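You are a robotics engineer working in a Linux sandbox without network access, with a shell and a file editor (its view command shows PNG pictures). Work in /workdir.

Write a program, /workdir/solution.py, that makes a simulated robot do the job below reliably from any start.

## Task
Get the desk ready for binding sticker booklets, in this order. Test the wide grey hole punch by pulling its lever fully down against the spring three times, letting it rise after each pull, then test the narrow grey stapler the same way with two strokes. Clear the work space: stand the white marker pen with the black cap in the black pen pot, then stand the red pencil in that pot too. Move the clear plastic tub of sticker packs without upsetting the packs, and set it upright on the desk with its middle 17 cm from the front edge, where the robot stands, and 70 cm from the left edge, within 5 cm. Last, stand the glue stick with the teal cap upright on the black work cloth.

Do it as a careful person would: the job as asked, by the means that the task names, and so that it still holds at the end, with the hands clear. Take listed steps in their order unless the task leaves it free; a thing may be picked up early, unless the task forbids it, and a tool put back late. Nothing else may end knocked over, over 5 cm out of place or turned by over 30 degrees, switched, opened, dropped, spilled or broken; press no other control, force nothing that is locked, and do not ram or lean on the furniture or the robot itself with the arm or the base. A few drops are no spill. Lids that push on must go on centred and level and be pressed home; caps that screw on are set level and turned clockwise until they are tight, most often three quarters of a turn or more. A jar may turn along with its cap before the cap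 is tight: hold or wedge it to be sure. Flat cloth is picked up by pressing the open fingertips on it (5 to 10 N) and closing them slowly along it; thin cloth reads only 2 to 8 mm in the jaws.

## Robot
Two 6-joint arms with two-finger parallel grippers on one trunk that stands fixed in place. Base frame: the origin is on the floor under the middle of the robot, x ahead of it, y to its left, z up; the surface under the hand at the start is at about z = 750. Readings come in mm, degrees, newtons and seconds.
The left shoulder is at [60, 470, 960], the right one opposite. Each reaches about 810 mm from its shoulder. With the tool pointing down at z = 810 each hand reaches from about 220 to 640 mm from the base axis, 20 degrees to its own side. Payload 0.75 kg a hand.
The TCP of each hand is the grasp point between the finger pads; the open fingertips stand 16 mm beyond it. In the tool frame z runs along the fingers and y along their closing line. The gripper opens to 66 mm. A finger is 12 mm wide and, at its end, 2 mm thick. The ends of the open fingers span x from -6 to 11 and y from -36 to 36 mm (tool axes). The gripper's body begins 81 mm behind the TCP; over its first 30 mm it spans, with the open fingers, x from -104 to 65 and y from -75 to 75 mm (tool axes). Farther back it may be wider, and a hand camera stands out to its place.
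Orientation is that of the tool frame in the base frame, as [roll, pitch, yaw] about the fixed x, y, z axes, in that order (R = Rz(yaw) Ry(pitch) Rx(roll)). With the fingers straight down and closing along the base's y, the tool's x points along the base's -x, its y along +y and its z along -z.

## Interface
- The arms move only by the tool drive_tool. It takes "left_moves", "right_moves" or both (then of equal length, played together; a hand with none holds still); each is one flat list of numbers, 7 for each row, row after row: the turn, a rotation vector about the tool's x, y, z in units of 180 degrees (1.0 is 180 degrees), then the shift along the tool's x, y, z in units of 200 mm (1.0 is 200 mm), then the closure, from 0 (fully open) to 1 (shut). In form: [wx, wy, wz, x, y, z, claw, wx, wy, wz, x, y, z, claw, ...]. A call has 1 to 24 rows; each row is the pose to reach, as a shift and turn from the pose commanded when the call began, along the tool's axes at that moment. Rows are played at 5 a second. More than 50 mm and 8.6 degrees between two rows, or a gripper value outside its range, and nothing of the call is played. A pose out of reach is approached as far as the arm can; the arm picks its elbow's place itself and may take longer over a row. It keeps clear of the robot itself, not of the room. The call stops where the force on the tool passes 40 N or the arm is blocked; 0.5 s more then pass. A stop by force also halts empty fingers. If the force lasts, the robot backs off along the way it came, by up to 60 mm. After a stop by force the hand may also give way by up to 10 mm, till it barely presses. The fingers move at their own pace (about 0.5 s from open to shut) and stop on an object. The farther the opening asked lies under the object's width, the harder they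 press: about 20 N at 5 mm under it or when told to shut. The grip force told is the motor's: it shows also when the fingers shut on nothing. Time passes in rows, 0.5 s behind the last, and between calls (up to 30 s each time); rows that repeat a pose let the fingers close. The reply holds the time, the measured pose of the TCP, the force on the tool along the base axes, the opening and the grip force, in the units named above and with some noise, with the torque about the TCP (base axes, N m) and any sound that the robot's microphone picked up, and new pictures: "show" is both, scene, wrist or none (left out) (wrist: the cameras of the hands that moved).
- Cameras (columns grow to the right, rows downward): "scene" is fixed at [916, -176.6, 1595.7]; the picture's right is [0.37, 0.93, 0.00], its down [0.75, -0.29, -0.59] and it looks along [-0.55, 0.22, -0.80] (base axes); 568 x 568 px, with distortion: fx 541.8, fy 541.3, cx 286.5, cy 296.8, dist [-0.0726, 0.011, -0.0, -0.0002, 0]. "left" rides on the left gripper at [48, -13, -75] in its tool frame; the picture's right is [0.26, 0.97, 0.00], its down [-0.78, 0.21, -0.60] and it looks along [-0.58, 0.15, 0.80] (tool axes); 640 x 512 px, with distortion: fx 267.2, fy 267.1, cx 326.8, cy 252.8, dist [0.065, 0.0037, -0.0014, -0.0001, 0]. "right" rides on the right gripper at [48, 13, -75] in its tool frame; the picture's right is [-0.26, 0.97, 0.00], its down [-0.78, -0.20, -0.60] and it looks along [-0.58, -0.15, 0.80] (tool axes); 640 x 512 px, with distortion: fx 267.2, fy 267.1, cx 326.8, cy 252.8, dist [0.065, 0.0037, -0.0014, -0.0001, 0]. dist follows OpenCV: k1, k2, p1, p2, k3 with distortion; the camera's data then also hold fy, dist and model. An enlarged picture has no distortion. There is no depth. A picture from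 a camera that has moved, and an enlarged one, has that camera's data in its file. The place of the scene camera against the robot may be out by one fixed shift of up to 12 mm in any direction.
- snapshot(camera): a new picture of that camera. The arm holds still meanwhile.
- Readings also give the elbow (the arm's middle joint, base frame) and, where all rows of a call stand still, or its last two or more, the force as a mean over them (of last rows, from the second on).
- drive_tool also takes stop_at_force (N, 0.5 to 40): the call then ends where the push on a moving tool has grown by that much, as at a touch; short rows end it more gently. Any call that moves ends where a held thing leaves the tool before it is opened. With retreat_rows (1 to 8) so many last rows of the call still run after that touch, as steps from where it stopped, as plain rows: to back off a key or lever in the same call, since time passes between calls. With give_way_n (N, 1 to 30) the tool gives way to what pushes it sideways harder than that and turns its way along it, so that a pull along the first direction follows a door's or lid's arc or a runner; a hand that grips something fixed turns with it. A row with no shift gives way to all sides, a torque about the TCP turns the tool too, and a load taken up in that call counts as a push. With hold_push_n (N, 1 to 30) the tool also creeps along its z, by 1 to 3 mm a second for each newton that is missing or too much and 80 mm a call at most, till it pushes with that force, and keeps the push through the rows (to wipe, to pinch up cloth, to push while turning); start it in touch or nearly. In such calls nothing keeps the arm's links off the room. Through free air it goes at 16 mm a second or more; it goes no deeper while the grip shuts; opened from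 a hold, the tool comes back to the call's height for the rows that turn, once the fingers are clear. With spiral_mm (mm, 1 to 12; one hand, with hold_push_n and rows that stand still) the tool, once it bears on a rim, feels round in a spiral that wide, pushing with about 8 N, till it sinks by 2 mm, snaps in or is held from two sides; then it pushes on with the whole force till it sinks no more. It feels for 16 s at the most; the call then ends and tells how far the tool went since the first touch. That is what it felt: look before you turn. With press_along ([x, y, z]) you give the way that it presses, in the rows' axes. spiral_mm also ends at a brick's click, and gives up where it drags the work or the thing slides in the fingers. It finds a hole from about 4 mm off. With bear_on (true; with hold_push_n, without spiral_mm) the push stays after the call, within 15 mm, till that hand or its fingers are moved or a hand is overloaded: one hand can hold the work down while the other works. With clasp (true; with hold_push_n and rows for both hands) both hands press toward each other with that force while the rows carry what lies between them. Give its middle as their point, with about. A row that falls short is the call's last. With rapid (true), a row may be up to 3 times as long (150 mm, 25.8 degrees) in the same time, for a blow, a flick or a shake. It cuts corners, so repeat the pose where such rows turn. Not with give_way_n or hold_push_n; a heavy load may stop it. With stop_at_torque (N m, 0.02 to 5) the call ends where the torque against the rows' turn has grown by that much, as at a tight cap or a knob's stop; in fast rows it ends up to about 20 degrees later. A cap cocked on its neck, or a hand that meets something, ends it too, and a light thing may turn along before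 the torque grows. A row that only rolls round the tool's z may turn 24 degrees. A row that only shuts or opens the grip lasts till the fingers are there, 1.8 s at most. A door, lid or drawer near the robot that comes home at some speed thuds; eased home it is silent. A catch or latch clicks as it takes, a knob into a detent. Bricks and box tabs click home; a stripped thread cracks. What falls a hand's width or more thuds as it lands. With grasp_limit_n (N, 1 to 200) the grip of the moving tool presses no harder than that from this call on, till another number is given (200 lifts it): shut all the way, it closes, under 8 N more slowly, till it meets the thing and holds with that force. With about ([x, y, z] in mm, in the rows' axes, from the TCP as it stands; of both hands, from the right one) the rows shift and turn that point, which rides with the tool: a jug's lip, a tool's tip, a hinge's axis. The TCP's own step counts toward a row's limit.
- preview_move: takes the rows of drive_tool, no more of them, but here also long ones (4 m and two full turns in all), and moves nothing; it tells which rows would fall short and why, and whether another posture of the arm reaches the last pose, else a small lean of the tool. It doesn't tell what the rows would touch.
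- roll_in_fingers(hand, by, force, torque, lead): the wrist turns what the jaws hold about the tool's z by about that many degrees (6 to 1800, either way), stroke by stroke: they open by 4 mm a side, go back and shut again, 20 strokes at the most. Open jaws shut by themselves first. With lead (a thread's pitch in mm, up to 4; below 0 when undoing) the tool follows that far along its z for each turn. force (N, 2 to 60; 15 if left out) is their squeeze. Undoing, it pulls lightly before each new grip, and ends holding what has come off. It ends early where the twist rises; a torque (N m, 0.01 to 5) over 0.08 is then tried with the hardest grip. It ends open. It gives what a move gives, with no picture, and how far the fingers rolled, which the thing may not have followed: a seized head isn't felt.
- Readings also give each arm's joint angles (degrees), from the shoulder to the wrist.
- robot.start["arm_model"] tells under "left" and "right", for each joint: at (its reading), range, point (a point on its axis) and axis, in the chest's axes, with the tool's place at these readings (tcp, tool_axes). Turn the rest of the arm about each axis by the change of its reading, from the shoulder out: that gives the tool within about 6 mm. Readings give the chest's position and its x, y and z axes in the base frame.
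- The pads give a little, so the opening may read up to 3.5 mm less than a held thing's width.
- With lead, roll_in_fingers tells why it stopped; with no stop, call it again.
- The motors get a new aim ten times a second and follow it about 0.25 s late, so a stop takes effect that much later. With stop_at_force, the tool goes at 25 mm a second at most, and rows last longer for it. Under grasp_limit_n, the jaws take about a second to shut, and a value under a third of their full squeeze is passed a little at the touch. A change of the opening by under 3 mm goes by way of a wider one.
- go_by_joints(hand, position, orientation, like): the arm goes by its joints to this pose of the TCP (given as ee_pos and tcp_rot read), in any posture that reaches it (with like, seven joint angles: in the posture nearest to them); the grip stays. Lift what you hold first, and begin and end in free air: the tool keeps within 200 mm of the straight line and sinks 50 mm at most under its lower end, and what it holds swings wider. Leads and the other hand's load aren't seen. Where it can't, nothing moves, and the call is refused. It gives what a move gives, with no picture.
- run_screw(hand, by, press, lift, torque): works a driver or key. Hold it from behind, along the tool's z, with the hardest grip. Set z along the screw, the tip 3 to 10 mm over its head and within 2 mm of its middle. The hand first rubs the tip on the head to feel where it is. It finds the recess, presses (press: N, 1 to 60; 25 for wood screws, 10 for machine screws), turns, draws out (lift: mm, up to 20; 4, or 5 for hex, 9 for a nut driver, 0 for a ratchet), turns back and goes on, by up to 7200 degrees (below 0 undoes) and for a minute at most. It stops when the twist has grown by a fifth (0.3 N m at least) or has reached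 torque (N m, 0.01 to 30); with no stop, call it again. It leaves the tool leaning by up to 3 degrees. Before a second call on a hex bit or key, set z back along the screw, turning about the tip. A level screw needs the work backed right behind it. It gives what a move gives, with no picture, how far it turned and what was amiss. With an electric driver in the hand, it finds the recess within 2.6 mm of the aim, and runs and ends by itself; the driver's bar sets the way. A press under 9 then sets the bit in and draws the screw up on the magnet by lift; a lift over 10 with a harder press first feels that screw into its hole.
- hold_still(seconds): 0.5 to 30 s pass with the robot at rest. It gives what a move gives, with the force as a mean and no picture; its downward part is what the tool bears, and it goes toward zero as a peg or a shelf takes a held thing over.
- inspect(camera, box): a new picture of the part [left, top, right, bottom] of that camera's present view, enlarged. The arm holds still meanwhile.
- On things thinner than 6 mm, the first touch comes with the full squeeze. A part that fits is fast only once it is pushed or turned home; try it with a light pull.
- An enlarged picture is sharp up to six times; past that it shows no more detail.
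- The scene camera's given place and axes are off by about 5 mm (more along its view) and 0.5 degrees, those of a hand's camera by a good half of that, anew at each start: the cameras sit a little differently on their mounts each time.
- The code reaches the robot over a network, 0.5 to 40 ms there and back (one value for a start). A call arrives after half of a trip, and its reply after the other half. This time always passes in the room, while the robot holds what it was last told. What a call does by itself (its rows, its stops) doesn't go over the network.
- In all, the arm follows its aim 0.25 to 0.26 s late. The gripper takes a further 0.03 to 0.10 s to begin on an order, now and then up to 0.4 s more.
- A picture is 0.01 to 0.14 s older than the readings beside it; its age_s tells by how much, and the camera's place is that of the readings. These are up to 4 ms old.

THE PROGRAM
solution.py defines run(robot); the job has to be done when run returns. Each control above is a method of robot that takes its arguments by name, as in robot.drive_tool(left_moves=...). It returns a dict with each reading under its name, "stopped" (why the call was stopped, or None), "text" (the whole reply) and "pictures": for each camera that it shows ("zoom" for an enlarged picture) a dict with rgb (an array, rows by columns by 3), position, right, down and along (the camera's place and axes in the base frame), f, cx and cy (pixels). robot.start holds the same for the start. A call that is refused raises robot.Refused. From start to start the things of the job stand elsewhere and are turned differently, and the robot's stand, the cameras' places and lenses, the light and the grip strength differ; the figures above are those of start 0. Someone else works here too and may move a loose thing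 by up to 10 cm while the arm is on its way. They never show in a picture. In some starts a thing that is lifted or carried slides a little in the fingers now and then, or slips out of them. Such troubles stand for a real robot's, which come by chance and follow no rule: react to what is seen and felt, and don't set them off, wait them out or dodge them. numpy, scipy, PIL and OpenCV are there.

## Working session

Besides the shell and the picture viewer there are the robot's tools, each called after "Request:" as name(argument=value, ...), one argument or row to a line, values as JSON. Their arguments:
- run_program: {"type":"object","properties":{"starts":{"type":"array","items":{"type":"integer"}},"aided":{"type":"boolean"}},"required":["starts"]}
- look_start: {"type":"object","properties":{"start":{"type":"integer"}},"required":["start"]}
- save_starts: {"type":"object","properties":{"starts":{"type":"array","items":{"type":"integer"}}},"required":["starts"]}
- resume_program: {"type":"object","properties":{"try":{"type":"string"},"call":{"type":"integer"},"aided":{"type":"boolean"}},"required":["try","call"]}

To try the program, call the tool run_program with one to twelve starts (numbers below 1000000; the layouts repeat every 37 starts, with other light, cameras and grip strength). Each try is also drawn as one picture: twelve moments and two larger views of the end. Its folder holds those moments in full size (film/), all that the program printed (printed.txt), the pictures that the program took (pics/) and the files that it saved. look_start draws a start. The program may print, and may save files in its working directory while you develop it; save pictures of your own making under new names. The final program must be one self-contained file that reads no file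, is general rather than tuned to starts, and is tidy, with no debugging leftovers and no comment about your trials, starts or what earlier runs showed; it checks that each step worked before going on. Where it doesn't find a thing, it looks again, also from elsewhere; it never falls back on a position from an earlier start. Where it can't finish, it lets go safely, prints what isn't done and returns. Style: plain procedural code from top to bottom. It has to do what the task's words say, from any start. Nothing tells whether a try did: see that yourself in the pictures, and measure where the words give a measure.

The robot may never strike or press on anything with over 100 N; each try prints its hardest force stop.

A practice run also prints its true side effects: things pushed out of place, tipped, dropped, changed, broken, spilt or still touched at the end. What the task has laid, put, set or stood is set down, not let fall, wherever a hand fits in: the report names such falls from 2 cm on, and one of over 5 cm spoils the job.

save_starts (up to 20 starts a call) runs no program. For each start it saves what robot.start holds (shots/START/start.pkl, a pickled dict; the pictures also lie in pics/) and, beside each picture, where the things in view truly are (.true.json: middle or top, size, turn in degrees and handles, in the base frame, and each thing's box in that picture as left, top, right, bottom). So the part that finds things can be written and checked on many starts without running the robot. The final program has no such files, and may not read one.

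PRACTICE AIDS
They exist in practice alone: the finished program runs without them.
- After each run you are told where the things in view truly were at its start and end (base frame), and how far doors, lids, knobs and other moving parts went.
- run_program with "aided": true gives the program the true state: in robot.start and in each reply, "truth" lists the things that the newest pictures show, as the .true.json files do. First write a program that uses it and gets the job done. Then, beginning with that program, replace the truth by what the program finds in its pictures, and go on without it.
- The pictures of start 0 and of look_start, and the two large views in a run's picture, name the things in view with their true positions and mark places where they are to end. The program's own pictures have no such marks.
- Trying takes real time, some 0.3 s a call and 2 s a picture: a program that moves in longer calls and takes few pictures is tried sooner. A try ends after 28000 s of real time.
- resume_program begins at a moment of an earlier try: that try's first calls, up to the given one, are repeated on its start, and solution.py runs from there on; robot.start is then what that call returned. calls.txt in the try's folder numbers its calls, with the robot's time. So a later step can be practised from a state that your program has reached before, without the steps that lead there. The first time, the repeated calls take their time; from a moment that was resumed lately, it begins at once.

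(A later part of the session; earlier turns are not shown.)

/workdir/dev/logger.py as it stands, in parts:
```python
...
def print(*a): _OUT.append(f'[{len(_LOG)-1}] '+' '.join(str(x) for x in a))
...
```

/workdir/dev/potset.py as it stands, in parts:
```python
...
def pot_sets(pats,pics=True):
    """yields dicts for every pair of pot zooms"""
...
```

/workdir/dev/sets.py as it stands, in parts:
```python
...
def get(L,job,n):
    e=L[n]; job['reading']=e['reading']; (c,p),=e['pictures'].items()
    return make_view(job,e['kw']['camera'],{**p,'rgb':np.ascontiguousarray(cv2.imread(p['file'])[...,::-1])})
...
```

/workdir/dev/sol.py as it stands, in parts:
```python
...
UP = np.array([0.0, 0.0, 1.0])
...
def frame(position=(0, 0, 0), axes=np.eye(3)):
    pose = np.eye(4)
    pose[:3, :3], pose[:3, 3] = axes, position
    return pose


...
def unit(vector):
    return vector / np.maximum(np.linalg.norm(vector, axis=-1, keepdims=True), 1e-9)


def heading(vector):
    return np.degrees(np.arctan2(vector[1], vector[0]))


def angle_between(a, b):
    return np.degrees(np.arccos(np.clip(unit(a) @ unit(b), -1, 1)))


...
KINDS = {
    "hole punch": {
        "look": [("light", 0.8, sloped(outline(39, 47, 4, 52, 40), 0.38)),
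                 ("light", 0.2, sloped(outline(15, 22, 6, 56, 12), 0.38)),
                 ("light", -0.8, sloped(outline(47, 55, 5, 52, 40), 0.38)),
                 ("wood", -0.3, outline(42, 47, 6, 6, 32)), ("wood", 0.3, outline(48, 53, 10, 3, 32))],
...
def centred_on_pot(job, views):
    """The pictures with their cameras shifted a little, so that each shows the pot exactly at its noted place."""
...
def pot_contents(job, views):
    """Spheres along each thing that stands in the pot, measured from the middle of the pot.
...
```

```bash
cd /workdir/dev; cat > t81.py <<'E'
from potset import *
R={}
for c in pot_sets(sys.argv[1:],False):
    if c['why']=='lower_into_pot' and 'tip' in c:
        Lh=KINDS[c['rod']]['length']/2; me=np.array(c['me']['centre']); L=c['L']
        if np.abs(c['axis']).max()>1.2: continue
        s=np.array(L[0]['pictures']['scene']['position'])-c['pot']; w=np.array(L[c['n']]['pictures']['zoom']['position'])-c['pot']
        e=(me-c['tip']-c['pot']+c['epot'])*[1,1,0]; u=unit(w*[1,1,0])
        R.setdefault(c['d'],{}).setdefault(c['rod'],[]).append([e@u,np.cross(u,e)[2]]); R[c['d']]['g']=(abs((heading(s)-heading(w)+90)%180-90),heading(s),90-angle_between(s,UP),np.linalg.norm(s),heading(w),len(c['ns']))
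for k,v in sorted(R.items(),key=lambda kv:kv[1]['g']):
    print(k.ljust(14),'sep %2d scene az %4d el %2d dist %4d watch %4d n%d'%v['g'],*[np.median(v[r],0) for r in('marker','pencil') if r in v])
E
python3 t81.py '01[89]_*' '02*' '03*' '047*'
```

```text
Traceback (most recent call last):
  File "/workdir/dev/t81.py", line 7, in <module>
    s=np.array(L[0]['pictures']['scene']['position'])-c['pot']; w=np.array(L[c['n']]['pictures']['zoom']['position'])-c['pot']
               ~~~~~~~~~~~~~~~~^^^^^^^^^
KeyError: 'scene'
```

```bash
cd /workdir/dev; sed -i "s/        if np.abs(c\['axis'\]).max()>1.2: continue/        if np.abs(c['axis']).max()>1.2 or 'scene' not in L[0]['pictures']: continue/" t81.py; python3 t81.py '01[89]_*' '02*' '03*' '047*'
```

```text
047_start117   sep  0 scene az   46 el 66 dist  852 watch -134 n2 [-0.6 -0.5] [-0.1 -0.4]
024_start117   sep  1 scene az   46 el 66 dist  852 watch -134 n2 [-0.9  0.1] [-3.2  0.1]
023_start28    sep  5 scene az   60 el 50 dist 1067 watch -125 n2 [0.6 0.8] [-0.8  0.2]
047_start28    sep  6 scene az   60 el 50 dist 1067 watch -125 n2 [1.7 1.1] [3.5 0.7]
047_start112   sep 10 scene az   42 el 78 dist  902 watch -126 n2 [-0.9  0.2] [-4.8 -0.3]
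024_start112   sep 11 scene az   42 el 78 dist  902 watch -126 n2 [-4.3 -0.3] [0.4 0.3]
047_start33    sep 18 scene az   38 el 56 dist  776 watch -122 n2 [ 5.2 -3. ] [ 3.7 -1.3]
019_start33    sep 19 scene az   38 el 56 dist  776 watch -122 n2 [ 2.3 -1.5] [ 2.9 -1.5]
027_start252   sep 21 scene az   76 el 52 dist  740 watch -125 n2 [ 1.2 -0.1] [1.9 0.5]
024_start111   sep 24 scene az   80 el 62 dist  849 watch -123 n2 [ 0.  -0.8] [1.7 1.2]
035_start1004  sep 25 scene az   33 el 52 dist 1136 watch -120 n2 [-2.2 -0.2] [-1.8  1.1]
037_start1004  sep 25 scene az   33 el 52 dist 1136 watch -120 n2 [-3.5  0.7] [-4.7  1.3]
037_start143   sep 27 scene az   92 el 59 dist  773 watch -114 n2 [ 1.2 -1.5] [4.  0.9]
027_start143   sep 28 scene az   92 el 59 dist  773 watch -115 n2 [ 2.  -0.3]
019_start26    sep 33 scene az   16 el 67 dist  879 watch -129 n2 [ 0.6 -0.1] [-0.9 -0.6]
027_start201   sep 36 scene az   20 el 74 dist  898 watch -122 n2 [ 1.9 -1.7] [-0.8  0.1]
047_start1016  sep 37 scene az   89 el 68 dist  882 watch -127 n2 [-0.3  0.5] [-0.5 -0.3]
025_start116   sep 37 scene az  -82 el 33 dist 1182 watch -120 n2 [ 0.2 -0.7] [1.3 1.8]
024_start116   sep 38 scene az  -82 el 33 dist 1182 watch -121 n2 [ 0.2 -1.1] [0.7 1. ]
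024_start115   sep 39 scene az  -84 el 47 dist 1176 watch -123 n2 [-1.7 -1.8] [-0.9 -0.3]
018_start16    sep 42 scene az  -80 el 39 dist 1227 watch -122 n2 [-0.3 -0.9] [-0.2  0.3]
019_start27    sep 43 scene az   10 el 69 dist  865 watch -125 n2 [-1.8  0.5] [-0.2  0.1]
018_start17    sep 47 scene az  -79 el 35 dist 1127 watch -127 n2 [-0.7  0.6] [-1.3 -0.3]
023_start54    sep 48 scene az  -79 el 43 dist 1128 watch -127 n2 [-1.3 -0.3] [-1.6 -0.4]
019_start24    sep 48 scene az  -71 el 45 dist 1167 watch -120 n2 [1.  1.2] [0.  0.1]
018_start11    sep 52 scene az  -72 el 39 dist 1184 watch -125 n2 [-0.1  0.4] [-1.4 -0.8]
023_start23    sep 53 scene az  -74 el 36 dist 1154 watch -128 n2 [-3.3 -0.9] [-3.4 -0.8]
019_start36    sep 55 scene az  -73 el 43 dist 1070 watch -128 n2 [-3.9 -1.8] [-2.  -2.9]
018_start18    sep 57 scene az  -71 el 48 dist 1060 watch -129 n2 [-1.2  0.4] [-1.4 -0.2]
019_start29    sep 60 scene az  -68 el 42 dist 1028 watch -128 n2 [-1.1 -1.7] [-1.9 -2.3]
047_start133   sep 60 scene az   -5 el 48 dist  797 watch -125 n2 [ 3.5 -3. ] [ 2.4 -4.1]
025_start133   sep 60 scene az   -5 el 48 dist  797 watch -125 n2 [ 2.9 -3.7] [ 1.8 -2.7]
027_start303   sep 60 scene az  -59 el 45 dist 1498 watch -120 n2 [-2.4 -3.4] [-2.7 -1.8]
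027_start148   sep 62 scene az  -61 el 48 dist 1454 watch -123 n2 [ 0.3 -1.5] [0.1 0.7]
025_start125   sep 62 scene az  -65 el 37 dist 1401 watch -128 n2 [-0.6 -0.4] [0.  0.8]
018_start20    sep 65 scene az  -64 el 35 dist 1022 watch -129 n2 [-1.9 -4.9] [-3.5  0.4]
023_start40    sep 66 scene az  -60 el 56 dist 1032 watch -126 n2 [-0.8 -0.1] [0.6 0.7]
025_start142   sep 66 scene az  -60 el 41 dist 1420 watch -126 n2 [-0.7 -0.9] [-0.5  0.3]
025_start120   sep 72 scene az  -53 el 55 dist 1394 watch -126 n2 [0.7 1. ] [ 0.3 -1.4]
024_start113   sep 73 scene az  -43 el 42 dist 1050 watch -116 n2 [ 0.2 -0.8]
025_start113   sep 73 scene az  -43 el 42 dist 1050 watch -117 n2 [-0.1 -1.8] [-0.5  1. ]
035_start1031  sep 76 scene az  -11 el 62 dist  960 watch -115 n2 [-0.9 -1.4] [ 0.8 -1. ]
037_start1031  sep 76 scene az  -11 el 62 dist  960 watch -115 n2 [-0.8 -0.8] [0.2 0.8]
027_start145   sep 77 scene az  -48 el 53 dist 1391 watch -126 n2 [-0.2 -0.6] [0.9 1.5]
018_start21    sep 84 scene az  -44 el 44 dist  930 watch -128 n2 [-0.5 -3. ] [-0.9 -1.8]
023_start30    sep 86 scene az  -39 el 39 dist  943 watch -125 n2 [-0.6 -0.8] [-0.4 -0.3]
035_start1005  sep 86 scene az  -40 el 65 dist 1008 watch -134 n2 [-1.  -1.6] [-0.  -0.4]
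037_start1005  sep 86 scene az  -40 el 65 dist 1008 watch -133 n2 [-1.6 -1.4] [-0.6 -0.4]
018_start19    sep 86 scene az  -39 el 67 dist  975 watch -125 n2 [1. 1.] [-0.2  0.3]
018_start15    sep 89 scene az  -37 el 51 dist  922 watch -127 n2 [-1.8 -1.3] [-1.  -0.7]
023_start35    sep 89 scene az  -35 el 45 dist 1015 watch -125 n2 [0.9 0.3] [-1.2 -1.1]
```

```bash
cd /workdir/dev; cat > t82.py <<'E'
from potset import *
import ds
log=[]; ds.TRACE=lambda *a: log.append(a); E=[[],[]]
OFF={'yellow':60,'blue':0,'red':-60,'green':-120,'dark':120}
seen={}
for c in pot_sets(sys.argv[1:]):
    if c['why']=='study_pot':
        k=seen[c['d']]=seen.get(c['d'],0)+1
        if k>3 or c['rod']=='pencil': continue
        job,L=c['job'],c['L']; V=[get(L,job,n) for n in c['ns']]; job['things']['pen pot']={'pose':frame(c['epot'])}
        yaw=[t['yaw'] for t in c['T'] if t['name']=='pen pot'][0]
        rm=[t for t in c['T'] if t['name']=='marker pen'][-1]; a=heading(np.array(rm['centre'])-c['pot'])
        yaw+=90*round((a-180-yaw)/90); out=[]
        for i,views in enumerate((V,centred_on_pot(job,V))):
            del log[:]; pot_contents(job,views)
            errs=[((a[2]-yaw-OFF[a[1]]+180)%360-180,a[3]) for a in log if a[0]=='pen']; E[i].append([e[0] for e in errs])
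            tp=[a for a in log if a[0]=='top'][0]
            out.append(' '.join('%4d/%.1f'%e for e in errs)+' rm %.0f'%np.linalg.norm((tp[2]-np.array(rm['centre'])+c['pot'])[:2]))
        print(c['d'].ljust(14),k,' || '.join(out))
print(np.abs(E).mean(1))
E
export OMP_NUM_THREADS=1; python3 t82.py '047*' > /tmp/o0 2>&1 & python3 t82.py '035*' '037*' > /tmp/o1 2>&1; wait; cat /tmp/o0 /tmp/o1
```

```text
numpy/_core/fromnumeric.py:3860: RuntimeWarning: Mean of empty slice.
  return _methods._mean(a, axis=axis, dtype=dtype,
numpy/_core/_methods.py:136: RuntimeWarning: invalid value encountered in divide
  ret = um.true_divide(
<string>:527: RuntimeWarning: invalid value encountered in cast
047_start1016  1  -92/0.6  -92/0.6  -95/0.9  -89/0.9 -110/0.3 rm 241 ||  -89/0.6  -92/0.6  -95/0.9  -89/0.8 -107/0.3 rm 240
047_start1016  2  178/0.6 -179/0.5  175/0.9 -179/0.8  151/0.6 rm 23 || -179/0.6 -179/0.5  175/0.9  178/0.8  151/0.6 rm 24
047_start1016  3  178/0.6 -179/0.5  175/0.9 -179/0.8  151/0.6 rm 24 || -179/0.6  178/0.5  175/0.9 -179/0.8  151/0.6 rm 23
047_start112   1  -88/0.6  -91/0.5  -94/0.9  -88/0.8  -88/0.4 rm 222 ||  -85/0.6  -88/0.5  -94/1.0  -91/0.7  -88/0.5 rm 223
047_start112   2  179/0.6  179/0.5  179/0.8 -178/0.7  161/0.4 rm 22 ||  179/0.4 -178/0.4  176/0.8  179/0.6  164/0.4 rm 25
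047_start112   3  179/0.5  179/0.4  179/0.8 -178/0.7  161/0.4 rm 22 || -178/0.4  179/0.4  176/1.0  179/0.7  167/0.4 rm 24
047_start117   1 -176/0.5 -179/0.5  178/0.5  178/0.5  163/0.3 rm 282 || -176/0.5 -179/0.5  178/0.5  178/0.5  163/0.3 rm 282
047_start117   2   94/0.4   91/0.5   88/0.5   88/0.5   67/0.3 rm 22 ||   94/0.4   91/0.5   88/0.5   91/0.5   70/0.3 rm 22
047_start117   3   94/0.4   91/0.5   88/0.5   88/0.5   67/0.3 rm 22 ||   94/0.4   91/0.5   88/0.5   88/0.5   70/0.3 rm 22
047_start133   1  -96/0.8  -93/0.5  -81/0.6  -81/0.6 -111/0.4 rm 238 ||  -90/1.0  -87/0.6  -93/0.8  -90/0.9  -99/0.4 rm 237
047_start133   2  -96/0.6  -93/0.5  -81/0.6  -81/0.6 -111/0.4 rm 34 ||  -90/0.9  -87/0.6  -90/0.8  -87/0.7 -102/0.4 rm 36
047_start133   3  -93/0.5  -90/0.5  -87/0.6  -81/0.6 -111/0.4 rm 36 ||  -90/0.8  -87/0.6  -93/0.8  -87/0.7 -102/0.4 rm 36
047_start28    1  -89/0.7  -89/0.6  -95/0.6  -89/1.0  -95/0.8 rm 299 ||  -89/0.5  -92/0.6  -95/0.5  -86/0.9 -101/0.8 rm 298
047_start28    2 -179/0.6 -179/0.5  178/0.6 -179/0.7  175/0.8 rm 21 || -179/0.7 -179/0.5  175/0.5 -179/0.7  172/0.8 rm 22
047_start28    3 -179/0.6 -179/0.5  175/0.6 -179/0.7  172/0.8 rm 21 || -179/0.7 -179/0.5  175/0.6 -179/0.7  172/0.8 rm 22
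047_start33    1    0/1.0    0/0.6   -3/0.9    6/0.8    0/0.8 rm 315 ||   -3/1.0    0/0.6   -3/0.9    6/0.6    0/0.7 rm 314
047_start33    2 -180/1.0 -180/0.5  177/0.9 -177/0.7  177/0.7 rm 20 ||  177/1.0 -180/0.5  177/0.9 -177/0.5 -180/0.6 rm 20
047_start33    3 -180/1.0 -180/0.6  174/0.9 -177/0.7  177/0.6 rm 20 ||  177/1.0 -180/0.6  174/0.9 -180/0.5 -180/0.6 rm 20
[[130.6 130.2 127.9 127.5 124.9]
 [129.3 129.2 128.9 129.1 124.4]]
numpy/_core/fromnumeric.py:3860: RuntimeWarning: Mean of empty slice.
  return _methods._mean(a, axis=axis, dtype=dtype,
numpy/_core/_methods.py:136: RuntimeWarning: invalid value encountered in divide
  ret = um.true_divide(
<string>:527: RuntimeWarning: invalid value encountered in cast
035_start1004  1   -1/0.7   -1/0.5   -1/0.9    2/0.7   -1/0.8 rm 175 ||   -4/0.8   -4/0.5   -4/0.8    5/0.6   -1/0.8 rm 179
035_start1004  2  179/0.8 -178/0.5  179/0.9 -178/0.7  179/0.6 rm 22 ||  176/0.8  179/0.5  176/0.8 -178/0.6  179/0.5 rm 22
035_start1004  3  179/0.7 -178/0.5  179/0.9 -178/0.7  179/0.6 rm 22 ||  179/0.8  179/0.5  176/0.8 -178/0.6  179/0.6 rm 22
035_start1005  1 -179/0.2  178/0.3  169/0.2 -179/0.6  160/0.2 rm 278 || -179/0.2  178/0.3  169/0.2 -179/0.6  163/0.2 rm 278
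035_start1005  2 -179/0.2  178/0.3  169/0.2 -179/0.4  172/0.1 rm 20 || -179/0.2  178/0.3  169/0.2 -179/0.4  169/0.1 rm 22
035_start1005  3 -179/0.2  178/0.3  169/0.2 -179/0.4  169/0.1 rm 21 || -179/0.2 -179/0.3  169/0.2 -179/0.4  169/0.1 rm 21
035_start1031  1    2/0.7   -1/0.6   -4/0.7    5/0.7   -1/0.8 rm 2 ||    2/0.8    2/0.6   -1/0.8    2/0.7   -1/0.7 rm 2
035_start1031  2    2/0.7   -1/0.5   -4/0.8    2/0.6   -1/0.7 rm 2 ||    2/0.7    2/0.5   -4/0.8    2/0.7  -16/0.5 rm 2
035_start1031  3    2/0.7    2/0.5   -4/0.8    2/0.6   -1/0.7 rm 2 ||    2/0.8    2/0.5   -4/0.8   -1/0.7  -16/0.5 rm 2
037_start1004  1   -1/0.7    2/0.5   -1/0.9    2/0.7   -1/0.8 rm 174 ||   -4/0.8   -4/0.5   -4/0.8    2/0.6   -1/0.8 rm 177
037_start1004  2 -178/0.7 -178/0.5  179/0.8 -178/0.7  179/0.7 rm 27 ||  176/0.8  179/0.5  176/0.8 -178/0.7  179/0.6 rm 25
037_start1004  3  179/0.7 -178/0.6  179/0.9 -178/0.7  179/0.7 rm 28 ||  176/0.8  176/0.5  176/0.8 -178/0.6  179/0.6 rm 25
037_start1005  1 -179/0.2 -179/0.3  169/0.2 -179/0.6  160/0.2 rm 278 || -179/0.2 -179/0.3  175/0.3 -179/0.6  163/0.2 rm 278
037_start1005  2 -179/0.2  178/0.3  169/0.2 -179/0.4  166/0.1 rm 23 || -179/0.2 -179/0.3  175/0.3 -179/0.4  166/0.1 rm 24
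037_start1005  3 -179/0.2  178/0.3  169/0.2 -179/0.4  166/0.1 rm 23 || -179/0.2 -179/0.3  175/0.3 -179/0.4  166/0.1 rm 23
037_start1031  1    2/0.7    2/0.6   -4/0.8    2/0.6   -1/0.8 rm 2 ||    2/0.7    2/0.6   -1/0.8    2/0.7   -1/0.7 rm 2
037_start1031  2    2/0.6    2/0.5   -1/0.9    2/0.7   -7/0.7 rm 2 ||    2/0.7    2/0.5   -4/0.8    2/0.7   -7/0.6 rm 1
037_start1031  3    2/0.7   -1/0.5   -4/0.8    2/0.7   -7/0.6 rm 2 ||    2/0.7    2/0.5   -4/0.8   -1/0.7   -7/0.6 rm 1
037_start143   1    2/0.8    2/0.6   -1/0.6    2/1.0  -10/0.8 rm 3 ||    2/0.8    2/0.5   -4/0.6    2/1.0   -7/0.8 rm 2
037_start143   2    2/0.7    2/0.6   -1/0.7    2/0.9  -10/0.8 rm 4 ||    2/0.7    2/0.5   -4/0.6    2/1.0  -10/0.7 rm 4
037_start143   3    2/0.8   -1/0.6   -4/0.6    2/0.8  -10/0.8 rm 1 ||    5/0.8    2/0.5   -4/0.6    2/0.7  -10/0.7 rm 2
[[86.1 85.6 83.8 86.2 83.8]
 [86.2 86.2 84.5 86.1 85.2]]
```

```bash
cd /workdir/dev; ls parts; wc -l parts/*; cat parts/70_rods.py
```

```text
10_geometry.py
20_clearance.py
30_motion.py
40_pictures.py
50_finding.py
55_survey.py
60_levers.py
65_holding.py
70_rods.py
80_tub.py
85_glue.py
90_run.py
   141 parts/10_geometry.py
    77 parts/20_clearance.py
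   201 parts/30_motion.py
   219 parts/40_pictures.py
   218 parts/50_finding.py
   159 parts/55_survey.py
    61 parts/60_levers.py
   114 parts/65_holding.py
   506 parts/70_rods.py
   196 parts/80_tub.py
   115 parts/85_glue.py
    37 parts/90_run.py
  2044 total


# ---------------------------------------------------------------------------------------------- lying rods

# A rod is taken near one end with the hand leaning along it, so that a turn of the wrist can stand it up.
END_GRIPS = [(55, 0), (50, 0), (45, 0), (40, 0), (35, 0), (30, 0), (25, 0), (35, 180), (30, 180), (25, 180)]
MIDDLE_GRIPS = [(0, 0), (0, 180), (15, 0), (15, 180), (30, 0), (30, 180)]
FINGER_CORNERS, PINCH = {0: (11, 0, 16), 90: (2.5, -2, 16), 180: (-6, 0, 16), 270: (2.5, 2, 16)}, (2, 0, 12)
RAKE = 70.0


def rod_opening(name):
    return 2 * KINDS[name]["radius"] + 20


def rod_grip(name, rod, along, end, lean, roll, cant=0):
    """The tool pose with the fingertips' lower corners on the desk beside a spot of the rod.

    The hand leans along the rod toward the given end, and may be canted to one side.
    """
    canted = Rotation.from_rotvec(cant * rod[:3, 0], degrees=True).as_matrix()
    axes = canted @ pointing(heading(-end * rod[:2, 0]), lean, roll)
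    corner = np.r_[place(rod, [along, 0, 0])[:2], DESK + KINDS[name]["tip_height"]]
    return frame(corner - axes @ FINGER_CORNERS[roll], axes)


def grip_room(job, name, hand, pose):
    return min(room_at(job, hand, shifted(pose, rise * UP), rod_opening(name), name) for rise in (0, 50))


def best_end_grip(job, name, hand, rod, bound_for):
    """The worth and the tool pose of the best grip at an end of the rod, or None.

    The grip must also let the hand hold the rod upright with its lower tip at the point that it is bound for.
    """
    kind, options = KINDS[name], []
    for (end, inset), (lean, roll) in product(kind["insets"].items(), END_GRIPS):
        pose = rod_grip(name, rod, end * (kind["length"] / 2 - inset), end, lean, roll)
        upright = frame(bound_for + (kind["length"] - inset) * UP,
                        pointing(heading(bound_for - shoulder(hand)), 90 - lean, 180))
        spare = solve_joints(hand, upright @ frame((0, 0, -16)))[2] - 36
        room = grip_room(job, name, hand, pose) if spare > 0 else 0
        if room > 3:
            worth = min(lean, kind["best_lean"]) + min(room, 8) + min(ease(hand, pose), 12) + min(spare, 24) / 2
            options.append((worth - inset, pose))
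    return max(options, key=lambda option: option[0], default=None)


def plan_relay(job, name, taker, bound_for):
    """A grip near the rod's middle, and a tool pose that lays it where the taker can get it by an end; or None."""
    rod, grips, spots = where(job, name), [], (0, -0.25, 0.25, -0.4, 0.4)
    for hand, along, end, (lean, roll), cant in product(SIDE, spots, (1, -1), MIDDLE_GRIPS, (0, -15, 15)):
        pose = rod_grip(name, rod, along * KINDS[name]["length"], end, lean, roll, cant)
        room = grip_room(job, name, hand, pose)
        if room > 0:
            cost = lean + 100 * along ** 2 + 0.6 * abs(cant) - min(room, 15) - min(ease(hand, pose), 10)
            grips.append((cost, hand, pose))
    places = [frame((x, y, rod[2, 3]), turn_z(yaw)) for x in range(280, 520, 30) for y in range(-560, 561, 40)
              for yaw in range(0, 360, 30)]
    places.sort(key=lambda new: np.linalg.norm(new[:3, 3] - rod[:3, 3]) + angle_between(new[:3, 0], rod[:3, 0]) / 2)
    for new in places if grips else []:
        if block_gaps(carry_balls(new, rod_shape(name)), blocks_but(job, name)).min() < 25:
            continue
        grip = best_end_grip(job, name, taker, new, bound_for)
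        if grip is not None and grip[0] > KINDS[name]["good_grip"] + 4:
            for _, hand, pose in sorted(grips, key=lambda option: option[0]):
                if grip_room(job, name, hand, new @ np.linalg.inv(rod) @ pose) > 8:
                    return hand, pose, new @ np.linalg.inv(rod) @ pose
    return None


def rakes(job, name):
    """The ways to rake a rod toward more room, each as worth, hand and the pose at which the shut fingers end up.

    They may begin a little under the robot's stand, where the robot itself sets the limit.
    """
    rod, kind, bold, options = where(job, name), KINDS[name], {**job, "berth": -10.0}, []
    spots = np.linspace(-0.42, 0.42, 7) * kind["length"]
    for hand, along, turn, lean, roll in product(SIDE, spots, (90, -90), (0, 15, 30, 45), FINGER_CORNERS):
        across = rod @ frame((along, 0, 0), turn_z(turn))
        pose, way = rod_grip(name, across, -2 * kind["radius"] - 4, 1, lean, roll), RAKE * across[:3, 0]
        gaps = [block_gaps(carry_balls(shifted(rod, part * way), rod_shape(name)), blocks_but(job, name)).min()
                for part in (0, 0.8)]
        room = min(room_at(bold, hand, shifted(pose, shift), 0, name) for shift in (0 * way, way, way + 50 * UP))
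        if room > 2 and gaps[1] > gaps[0] + 5:
            worth = min(gaps[1], 40) + 3 * min(room, 23) + min(ease(hand, pose), 10) - abs(along) / 4 - lean / 3
            options.append((worth - 4 * (roll % 180 > 0), hand, shifted(pose, way)))
    return sorted(options, key=lambda option: -option[0])


def rake_out(job, name):
    """Reach over the rod, slide the fingertips down behind it, as far as the robot lets them, and draw it out."""
    hand, end = approach(job, name, lambda job, name: first_of(rakes(job, name), name), 65)
    rod, clear, berth = where(job, name), 2 * KINDS[name]["radius"] + 8, job["berth"]
    way = RAKE * rod[:3, 1] * np.sign(place(np.linalg.inv(rod), place(end, PINCH))[1])
    behind = shifted(end, -way)
    set_fingers(job, hand, 0)
    move(job, hand, shifted(behind, way / 2 + clear * UP), within=2.0)
    last_look(job, name, hand)
    if any(move(job, hand, behind @ frame((0, 0, back)), step=4.0, learn=False) for back in (clear / end[2, 2], 0)):
        play(job, hand, [shifted(job[hand]["aim"], (end - true_pose(job, hand))[2, 3] * UP)] * 3)
    TRACE("rake", true_pose(job, hand)[:3, 3] - end[:3, 3] + way, place(true_pose(job, hand), PINCH), angle_between(end[:3, 2], -UP), end[2, :3], job["berth"], job["reading"][hand + "_ft_force"])
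    move(job, hand, end, step=5.0, learn=False, push=2.0)
    note(job, name, shifted(rod, way / 2))
    job["berth"] = berth
    move(job, hand, shifted(end, 50 * UP - 0.15 * way), step=10.0)


def rod_shape(name):
    half, radius = KINDS[name]["length"] / 2, KINDS[name]["radius"]
    return rod_balls([radius - half, 0, 0], [half - radius, 0, 0], radius + 1)


def take_rod(job, name, hand, pose):
    width = 2 * KINDS[name]["radius"]
    take(job, name, hand, pose, width, rod_opening(name), rod_shape(name), clear=width + 6)
    held = job["grip"]["held"]
    along = unit(held[:3, 0] * [1, 0, 1])
    job["grip"]["held"] = frame(held[:3, 3] * [1, 0, 1], np.c_[along, [0, 1, 0], np.cross(along, [0, 1, 0])])
    lift(job, 40)


def cornered(job, name, taker, bound_for):
    """Whether a rod reaches in under the robot's stand, or lies where no hand gets round it."""
    rod = where(job, name)
    return (block_gaps(carry_balls(rod, rod_shape(name)), ROBOT_BLOCKS).min() < 0
            or not (best_end_grip(job, name, taker, rod, bound_for) or plan_relay(job, name, taker, bound_for)))


def take_by_end(job, name, taker, bound_for):
    """Pick a lying rod up by an end; where it lies awkwardly, rake it out or lay it somewhere better first."""
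    def plan(job, name):
        grip = best_end_grip(job, name, taker, where(job, name), bound_for)
        awkward = grip is None or grip[0] < KINDS[name]["good_grip"] and not relaid
        job["relay"] = plan_relay(job, name, taker, bound_for) if awkward else None
        if job["relay"] is None and grip is None:
            raise RuntimeError(f"no hand gets at the {name}")
        return (taker, grip[1]) if job["relay"] is None else job["relay"][:2]

    if cornered(job, name, taker, bound_for) and not rakes(job, name):
        find_again(job, name)
    for _ in range(2):
        if cornered(job, name, taker, bound_for) and rakes(job, name):
            rake_out(job, name)
            refresh(job)
    for relaid in (False, True, True):
        hand, pose = approach(job, name, plan, 55)
        end = np.sign(place(np.linalg.inv(where(job, name)), place(pose, PINCH))[0])
        take_rod(job, name, hand, pose)
        if job["relay"] is None:
            job["held_end"][name] = end
            return
        carry(job, shifted(job["relay"][2], 25 * UP), within=2.0)
        set_down(job, shifted(job["relay"][2], 1.5 * UP))
    raise RuntimeError(f"the {name} could not be taken by an end")


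def tip_in_tool(job):
    """The frame at the free tip of the held rod, with its z up the rod, in the tool's frame."""
    name = job["grip"]["name"]
    end = job["held_end"][name]
    return job["grip"]["held"] @ frame((-end * KINDS[name]["length"] / 2, 0, 0), turn_y(90 * end))


def upright_over(job, tip, azimuth):
    """The tool pose that holds the rod upright with its tip here and the fingers pointing toward the azimuth."""
    tool = np.linalg.inv(tip_in_tool(job))
    return frame(tip, turn_z(azimuth - heading(tool[:2, 2]))) @ tool


def measure_held(job, views):
    """Fit the held rod, which may have swung or slid between the pads, to the pictures. True if they show it."""
    grip, kind = job["grip"], KINDS[job["grip"]["name"]]
    tool, look_of = true_pose(job, grip["hand"]), kind.get("held_look", kind["look"])
    pinch, expected = frame(place(tool, PINCH), tool[:3, :3]), held_pose(job)

    def worth(poses):
        held = np.linalg.inv(pinch) @ poses
        moved = (np.linalg.inv(poses) @ pinch - np.linalg.inv(expected) @ pinch)[:, :3, 3]
        swung = np.linalg.norm(poses[:, :3, 0] - expected[:3, 0], axis=1)
        strain = np.c_[held[:, 1, 3] / 2, held[:, 1, 0] / 0.025, moved[:, 0] / 5, np.hypot(*moved[:, 1:].T) / 2.5,
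                       swung / 0.12]
        return (2 * likeness(views, look_of, poses) + 3 * sharpness(views, kind["flanks"], poses)
                - 0.06 * np.log1p(strain ** 2).sum(1))

    guesses = np.array([pinch @ frame(axes=turn_y(swing)) @ np.linalg.inv(pinch) @ expected @ frame((slide, 0, 0))
                        for swing in np.arange(-40, 40, 1.0) for slide in range(-20, 21, 5)])
    starts = expected, guesses[worth(guesses).argmax()], guesses[likeness(views, look_of, guesses).argmax()]
    rod, _ = max((refine(worth, start, (1, 1, 0, 2, 2, 2), 9) for start in starts), key=lambda found: found[1])
    signs = likeness(views, look_of, rod[None])[0], sharpness(views, kind["flanks"], rod[None])[0]
    seen = min(signs) > 0.15 and sum(signs) > 0.85
    TRACE("held", seen, likeness(views, look_of, rod[None]) * 10, sharpness(views, kind["flanks"], rod[None]) * 10, difference(expected, rod), "tip", (rod @ np.linalg.inv(grip["held"]) @ tip_in_tool(job))[:3, 3], "axis", rod[:2, 0] * 57.3)
    if seen:
        grip["held"] = np.linalg.inv(tool) @ rod
    return seen


# ------------------------------------------------------------------------------------------------- pen pot

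POT_RADIUS, POT_FLOOR, POT_RIM, OVER_POT = 37.0, 4.0, 98.0, 195.0
POT_OPENING = 24.0  # how far the fingers open among the pens
POT_DROPS = (4, 9, 15, 21, 27)  # how far over the pot's floor a rod may be let go
POT_HOOPS = [(40, 1, 92, 98), (37, -1, 92, 98), (40, 1, 0, 8)]  # edges: radius, facing out or in, bottom, top
# The thin pens lean on the rim: colour, radius, length, end of the colour, distance of foot and top from the middle.
POT_PENS = [("yellow", 4, 172, 148, 22, 42), ("blue", 5.5, 142, 128, 19, 37), ("red", 5.5, 142, 128, 19, 37),
            ("green", 4, 172, 148, 22, 42), ("dark", 5.5, 142, 128, 19, 37)]
# The upper part of a standing marker, from its top down: with a red plug, with a black plug or with a black cap.
MARKER_TOPS = {
    "red": [("red", 1.0, sleeve(0, 5, 6, 3)), ("red", -0.7, sleeve(-4, 10, 14, 3)),
            ("light", 0.4, sleeve(12, 40, 5, 3))],
    1: [("dark", 0.6, sleeve(0, 6, 6, 3)), ("dark", -0.4, sleeve(-4, 10, 14, 3)), ("light", 0.6, sleeve(10, 45, 6, 4)),
        ("light", -0.4, sleeve(10, 45, 14, 4))],
    -1: [("dark", 1.0, sleeve(2, 48, 6)), ("dark", -0.7, sleeve(-4, 40, 14)), ("light", 0.3, sleeve(54, 75, 5, 3))]}
PENCIL_TOP = [("red", 1.0, sleeve(0, 52, 2, 4)), ("red", -0.7, sleeve(0, 52, 8, 4))]


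def watch_pot(job, hand):
    """Bring a hand to where its camera sees the pot and the air over it from the side."""
    pot = where(job, "pen pot")[:3, 3]
    away = (pot - shoulder(hand)) * [1, 1, 0]
    x, y, _ = shoulder(hand) + unit(away) * min(np.linalg.norm(away) - 360, 640)
    travel(job, hand, frame((x, y, DESK + 290), pointing(heading(away), 42, 0)))
    open_fingers(job, hand)
    look(job, hand)


def pot_views(job, watcher, top):
    """Enlarged pictures of the pot, up to this height, from the scene camera and from the watching hand."""
    middle = np.r_[where(job, "pen pot")[:2, 3], (DESK + top) / 2]
    views = [zoom(job, camera, middle, (top - DESK) / 2 + 45) for camera in ("scene", watcher)]
    return [view for view in views if view is not None]


def hoop_contrast(view, poses):
    """How clearly a picture shows the edges of the pot's two dark hoops, with the pot at each of the poses."""
    outward, total = outline(0, 0, 1, 0, 72), 0
    sight = unit(poses[0, :3, 3] + POT_RIM * UP - view["eye"][:3, 3])
    across = unit(np.cross(sight, np.cross(UP, outward)))
    for radius, side, low, high in POT_HOOPS:
        edge = poses[:, None, :3, 3] + radius * outward + np.outer(np.where(side * outward @ sight > 0, high, low), UP)
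        on, off = (project(view, edge + step * side * across) for step in (-1.1, 1.1))
        lighter = sample(view["logs"], off)[..., 0] - sample(view["logs"], on)[..., 0]
        total = total + (sample(view["open"], off) * np.tanh(lighter / 0.5)).mean(1)
    return total / len(POT_HOOPS)


def centred_on_pot(job, views):
    """The pictures with their cameras shifted a little, so that each shows the pot exactly at its noted place."""
    pot, centred = where(job, "pen pot"), []
    for view in views:
        sight = rising(view["eye"][:3, 3], place(pot, POT_RIM * UP))[:3, :3]
        best = pot
        for step in (1.0, 0.2):
            poses = np.array([shifted(best, step * sight @ (0, y, z)) for y, z in product(range(-8, 9), repeat=2)])
            contrasts = hoop_contrast(view, poses)
            best = poses[contrasts.argmax()]
        TRACE("centred", view["camera"], (best - pot)[:3, 3] @ sight, round(float(contrasts.max()), 2))
        centred.append({**view, "eye": shifted(view["eye"], (pot - best)[:3, 3] * (contrasts.max() > 0.15))})
    return centred


def novelty(job, name, views, look_of, poses):
    """How much better the pictures show a look in the pot than those taken before the named rod went in."""
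    earlier, pot = job["before"][name]
    back = frame(pot - where(job, "pen pot")[:3, 3])
    return likeness(views, look_of, poses) - likeness(earlier, look_of, back @ poses).clip(0)


def rising(foot, through):
    """The frame at a point of a rod, with its x up the rod."""
    return frame(through, turn_z(heading(through - foot)) @ turn_y(angle_between(through - foot, UP) - 90))


def pot_spots(job, height, radius, step=3):
    spots = [(x, y, height) for x in range(-33, 34, step) for y in range(-33, 34, step) if np.hypot(x, y) < radius]
    return where(job, "pen pot")[:3, 3] + spots


def marker_top(job, views, shown, others):
    """The pose (x down the marker, from its top) at which a marker is shown standing in the pot, and its fit."""
    def worth(poses):
        slant = np.degrees(np.hypot(poses[:, 0, 0], poses[:, 1, 0]))
        return shown(poses) + 2 * sharpness(views, flanks(2, 75, 8.5), poses) - 0.03 * np.log1p(slant ** 2)

    poses = np.array([frame(top, turn_y(90)) for top in pot_spots(job, 139, 35)
                      if all(np.linalg.norm((top - other[:3, 3])[:2]) > 15 for other in others)])
    top, _ = refine(shown, poses[shown(poses).argmax()], (3, 3, 0, 2, 2, 1), 4)
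    poses = np.array([rising(foot, top[:3, 3]) @ frame(axes=turn_y(180)) for foot in pot_spots(job, POT_FLOOR, 30)])
    top, _ = refine(worth, poses[worth(poses).argmax()], (1.5, 1.5, 0, 1.5, 1.5, 1), 6)
    return top, shown(top[None])[0]


def pen_in_pot(job, views, pen, others):
    """Spheres along a pen that leans in the pot, and its fit. A place that the other things leave free is preferred."""
    colour, radius, length, end, foot, top = pen
    leaning = frame((foot, 0, POT_FLOOR), turn_y(np.degrees(np.arcsin((top - foot) / length)) - 90))
    poses = np.array([where(job, "pen pot") @ frame(axes=turn_z(azimuth)) @ leaning for azimuth in range(0, 360, 3)])
    fits = likeness(views, [(colour, 1.0, sleeve(40, end - 2, radius / 2)),
                            (colour, -0.5, sleeve(40, end - 2, 2 * radius)),
                            (colour, 0.3, sleeve(end - 10, end - 2, radius / 2, 2)),
                            (colour, -0.3, sleeve(end + 4, end + 14, radius / 2, 2))], poses)
    gaps = [min([ball_gap(carry_balls(pose, np.array([[100, 0, 0, radius]])), other) for other in others], default=0)
            for pose in poses]
    best = np.argmax(fits + 0.8 * ramp(np.array(gaps), 0, 22))
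    TRACE("pen", colour, best * 3, round(float(fits[best]), 2))
    return carry_balls(poses[best], rod_balls([0, 0, 0], [length - radius, 0, 0], radius)), fits[best]


def pot_contents(job, views):
    """Spheres along each thing that stands in the pot, measured from the middle of the pot.

    A pen that does not show clearly is given more room, and the place at which it was last seen is kept as well.
    """
    pot, contents, kept, tops = np.r_[where(job, "pen pot")[:3, 3], 0], {}, {}, []
    markers = {"red marker": partial(likeness, views, MARKER_TOPS["red"])}
    if "marker" in job["potted"]:
        markers["marker"] = partial(novelty, job, "marker", views, MARKER_TOPS[job["held_end"]["marker"]])
    for name, shown in markers.items():
        top, fit = marker_top(job, views, shown, tops)
        TRACE("top", name, top[:3, 3] - pot[:3], top[:3, 0] * 57.3, round(float(fit), 2))
        if fit > 0.15:
            tops.append(top)
            contents[name] = carry_balls(top, rod_balls([7, 0, 0], [126, 0, 0], 9.0))
    for pen in POT_PENS:
        name, (balls, fit) = pen[0] + " pen", pen_in_pot(job, views, pen, contents.values())
        if fit < 0.5 and name in job["contents"]:
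            kept[name + " before"] = job["contents"][name]
        contents[name] = balls + [0, 0, 0, 2.0] * (balls[:, 2:3] > DESK + 50) * (fit < 0.5)
    return {**kept, **{name: balls - pot for name, balls in contents.items()}}


def study_pot(job, watcher):
    """Find the pot and what stands in it, with the other hand out of the way. Gives the pictures."""
    park(job, OTHER[watcher])
    for _ in range(3):
        watch_pot(job, watcher)
        before, views = where(job, "pen pot")[:3, 3], pot_views(job, watcher, DESK + 180)
        if not spot(job, "pen pot", views):
            find_again(job, "pen pot")
        elif np.linalg.norm(where(job, "pen pot")[:3, 3] - before) < 30:
            job["contents"] = pot_contents(job, views)
            return views
    raise RuntimeError("the pen pot does not stay in its place")


def pencil_in_pot(job, views):
    """Whether a thin red rod that was not there before rises out of the pot."""
    shown = partial(novelty, job, "pencil", views, PENCIL_TOP)
    feet, rims = pot_spots(job, POT_FLOOR, 35, 11), pot_spots(job, POT_RIM, 35)
    poses = np.array([rising(foot, rim) for foot in feet for rim in rims])
    _, fit = refine(shown, poses[shown(poses).argmax()], (2, 2, 0, 1, 1, 0), 4)
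    TRACE("pencil top", round(float(fit), 2))
    return fit > 0.3


def free_spots(contents, radius, floor):
    """A few of the spots in the pot at which an upright rod reaches down this far most freely, with their gaps."""
    spots = np.array([[x, y, 0] for x in np.arange(-33, 33, 1.5) for y in np.arange(-33, 33, 1.5)])
    beside = contents[contents[:, 2] > floor - 4]
    widths = beside[:, 3] + 2 * (beside[:, 2] > 115)
    gaps = (np.linalg.norm(spots[:, None, :2] - beside[:, :2], axis=-1) - widths).min(1)
    to_wall = POT_RADIUS - np.linalg.norm(spots, axis=1) - radius
    gaps, chosen = np.where(to_wall > 2.5, np.minimum(gaps - radius, to_wall), -99), []
    for _ in range(12):
        chosen.append((spots[gaps.argmax()], gaps.max()))
        gaps[np.linalg.norm(spots - chosen[-1][0], axis=1) < 2.5] = -99
    return chosen


def plan_entry(job, refused):
    """Where in the pot to stand the held rod, how low to let go and where the fingers point, so as to touch nothing.

    The rod is let go higher where the fingers do not fit in among the pens.
    """
    grip, pot = job["grip"], where(job, "pen pot")[:3, 3]
    hand, width, lean, options = grip["hand"], grip["width"], np.radians(KINDS[grip["name"]]["pot_lean"]), []
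    rim = np.c_[outline(0, 0, POT_RADIUS + 3, 97), np.full(48, 3)]
    contents = np.concatenate([rim, *job["contents"].values(), *refused])
    tall = contents[contents[:, 2] > 90]
    tall[:, 3] += 1.5 * (tall[:, 2] > 150)
    entries = [(*free, drop) for drop in POT_DROPS
               for free in free_spots(contents, width / 2, POT_FLOOR + min(drop, 15))]
    hand_balls = np.r_[finger_balls(width), finger_balls(POT_OPENING, np.r_[FINGER_BALLS, FINGER_EDGES]), HAND_BALLS]
    for azimuth in range(-180, 180, 6):
        low, high = (upright_over(job, pot + height * UP, azimuth) for height in (POT_FLOOR, OVER_POT))
        room = min(room_at(job, hand, pose, width, "pen pot") for pose in (low, high))
        if room > 5 and straight_way(hand, [high, low]):
            fingers = carry_balls(shifted(low, -pot), hand_balls)
            comfort = min(ease(hand, low), ease(hand, high), 20) / 3 + min(room, 25) / 5
            for entry, gap, drop in entries:
                outward = np.outer(lean * fingers[:, 2], [*unit(entry), 0])
                finger_gap = ball_gap(fingers + outward + [*entry[:2], drop, 0], tall)
                free = 2 * min(gap, 4) + min(gap, 9) / 2 + 1.5 * min(finger_gap, 5) + min(finger_gap, 8)
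                worth = free + comfort - drop / 4 - max(drop - 15, 0) / 2 + np.linalg.norm(entry) / 8 * (lean > 0)
                options.append((worth, entry, POT_FLOOR + drop, azimuth))
    if not options:
        raise RuntimeError("the hand cannot get over the pen pot")
    TRACE("entry", max(options, key=lambda option: option[0]), len(options))
    return max(options, key=lambda option: option[0])[1:]


def tip_pose(job):
    return true_pose(job, job["grip"]["hand"]) @ tip_in_tool(job)


def line_up(job, watcher, refused):
    """Hold the rod upright over the freest spot of the pot. Gives that spot, how low to let go, and the azimuth."""
    length = KINDS[job["grip"]["name"]]["length"]
    for tries in range(6):
        before, reach = where(job, "pen pot")[:3, 3], np.linalg.norm(tip_in_tool(job)[:3, 3])
        entry, floor, azimuth = plan_entry(job, refused)
        carry(job, upright_over(job, before + entry + OVER_POT * UP, azimuth))
        views = pot_views(job, watcher, DESK + OVER_POT + length)
        if not spot(job, "pen pot", views):
            raise RuntimeError("the pen pot is not where it was")
        if not measure_held(job, views):
            raise RuntimeError("the held rod is not to be seen")
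        slid = abs(np.linalg.norm(tip_in_tool(job)[:3, 3]) - reach) > 3 + 2 * tries
        if np.linalg.norm(where(job, "pen pot")[:3, 3] - before) > 12:
            watch_pot(job, watcher)
            job["contents"] = pot_contents(job, pot_views(job, watcher, DESK + 180))
        elif angle_between(tip_pose(job)[:3, 2], UP) < 8 and not slid:
            return entry, floor, azimuth
    raise RuntimeError("the rod could not be lined up over the pen pot")


def pot_undisturbed(job, views):
    """Whether the pictures show the pot standing squarely in its place."""
    kind, pot = KINDS["pen pot"], where(job, "pen pot")
    TRACE("pot", likeness(views, kind["look"], pot[None]) * 10, settle_on_desk(views, kind, pot)[0][:3, 3] - pot[:3, 3])
    return (likeness(views, kind["look"], pot[None])[0] > kind["least"]
            and np.linalg.norm(settle_on_desk(views, kind, pot)[0][:3, 3] - pot[:3, 3]) < 6)


def lower_into_pot(job, watcher, entry, floor, azimuth):
    """Lower the rod in stages, looking at it and the pot after each. True if its tip has got down into the pot.

    A rod that cannot stand by itself ends up leaning outward, so that it will rest on the near side of the rim.
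    """
    name, hand, pot = job["grip"]["name"], job["grip"]["hand"], where(job, "pen pot")[:3, 3]
    for height in (153, 126, POT_RIM):
        goal = pot + entry + height * UP
        stopped = move(job, hand, upright_over(job, goal, azimuth), within=1.5, step=6.0)
        check_grip(job)
        views = pot_views(job, watcher, goal[2] + KINDS[name]["length"])
        astray = measure_held(job, views) and (np.linalg.norm(tip_pose(job)[:3, 3] - goal) > 12
                                               or angle_between(tip_pose(job)[:3, 2], UP) > 12)
        TRACE("at", tip_pose(job)[:3, 3] - goal, job["reading"][hand + "_ft_force"])
        TRUE(job)
        if stopped or astray or not pot_undisturbed(job, views):
            return False
    for height in (70, 44):
        move(job, hand, upright_over(job, pot + entry + height * UP, azimuth), step=5.0)
        TRACE("stage", tip_pose(job)[:3, 3] - pot - entry, job["reading"][hand + "_ft_force"])
        if tip_pose(job)[2, 3] > DESK + height + 10:
            return False
    foot = pot + entry + floor * UP
    outward = frame(foot) @ twist(np.r_[np.cross(UP, unit(entry)) * KINDS[name]["pot_lean"], 0, 0, 0]) @ frame(-foot)
    move(job, hand, outward @ upright_over(job, foot, azimuth), step=5.0, learn=False)
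    check_grip(job)
    TRACE("bottom", tip_pose(job)[:3, 3] - pot - entry, job["reading"][hand + "_ft_force"])
    TRUE(job)
    return tip_pose(job)[2, 3] < DESK + max(POT_FLOOR + 25, floor + 6)


def insert(job, watcher):
    grip, refused = job["grip"], []
    hand = grip["hand"]
    for _ in range(4):
        entry, floor, azimuth = line_up(job, watcher, refused)
        if lower_into_pot(job, watcher, entry, floor, azimuth):
            release(job, POT_OPENING, -50 * true_pose(job, hand)[:3, 2] + 15 * UP)
            return
        refused.append(np.array([[*entry[:2], 100, 2]]))
        move(job, hand, shifted(true_pose(job, hand), (DESK + OVER_POT - tip_pose(job)[2, 3]) * UP), step=10.0)
        views = pot_views(job, watcher, DESK + 180)
        if spot(job, "pen pot", views):
            job["contents"] = pot_contents(job, views)
    raise RuntimeError(f"the {grip['name']} does not go down into the pot")


def is_potted(job, name, watcher):
    """Whether a rod that has left the fingers over the pot stands in it. If pens hide it, the desk is searched."""
    views = study_pot(job, watcher)
    TRUE(job)
    if pencil_in_pot(job, views) if name == "pencil" else name in job["contents"]:
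        return True
    if spot_anywhere(job, name, look_round(job, 15)):
        job["potted"].remove(name)
        return False
    print(f"The {name} does not show in the pot, but it went in there and is nowhere on the desk.")
    return True


def stand_in_pot(job, name):
    hand = nearest_hand(job, "pen pot")
    watcher = OTHER[hand]
    if name in job["potted"] and is_potted(job, name, watcher):
        return
    job["before"][name] = study_pot(job, watcher), where(job, "pen pot")[:3, 3]
    take_by_end(job, name, hand, where(job, "pen pot")[:3, 3] + OVER_POT * UP)
    TRUE(job)
    watch_pot(job, watcher)
    insert(job, watcher)
    if not is_potted(job, name, watcher):
        raise RuntimeError(f"the {name} is not in the pot")
```

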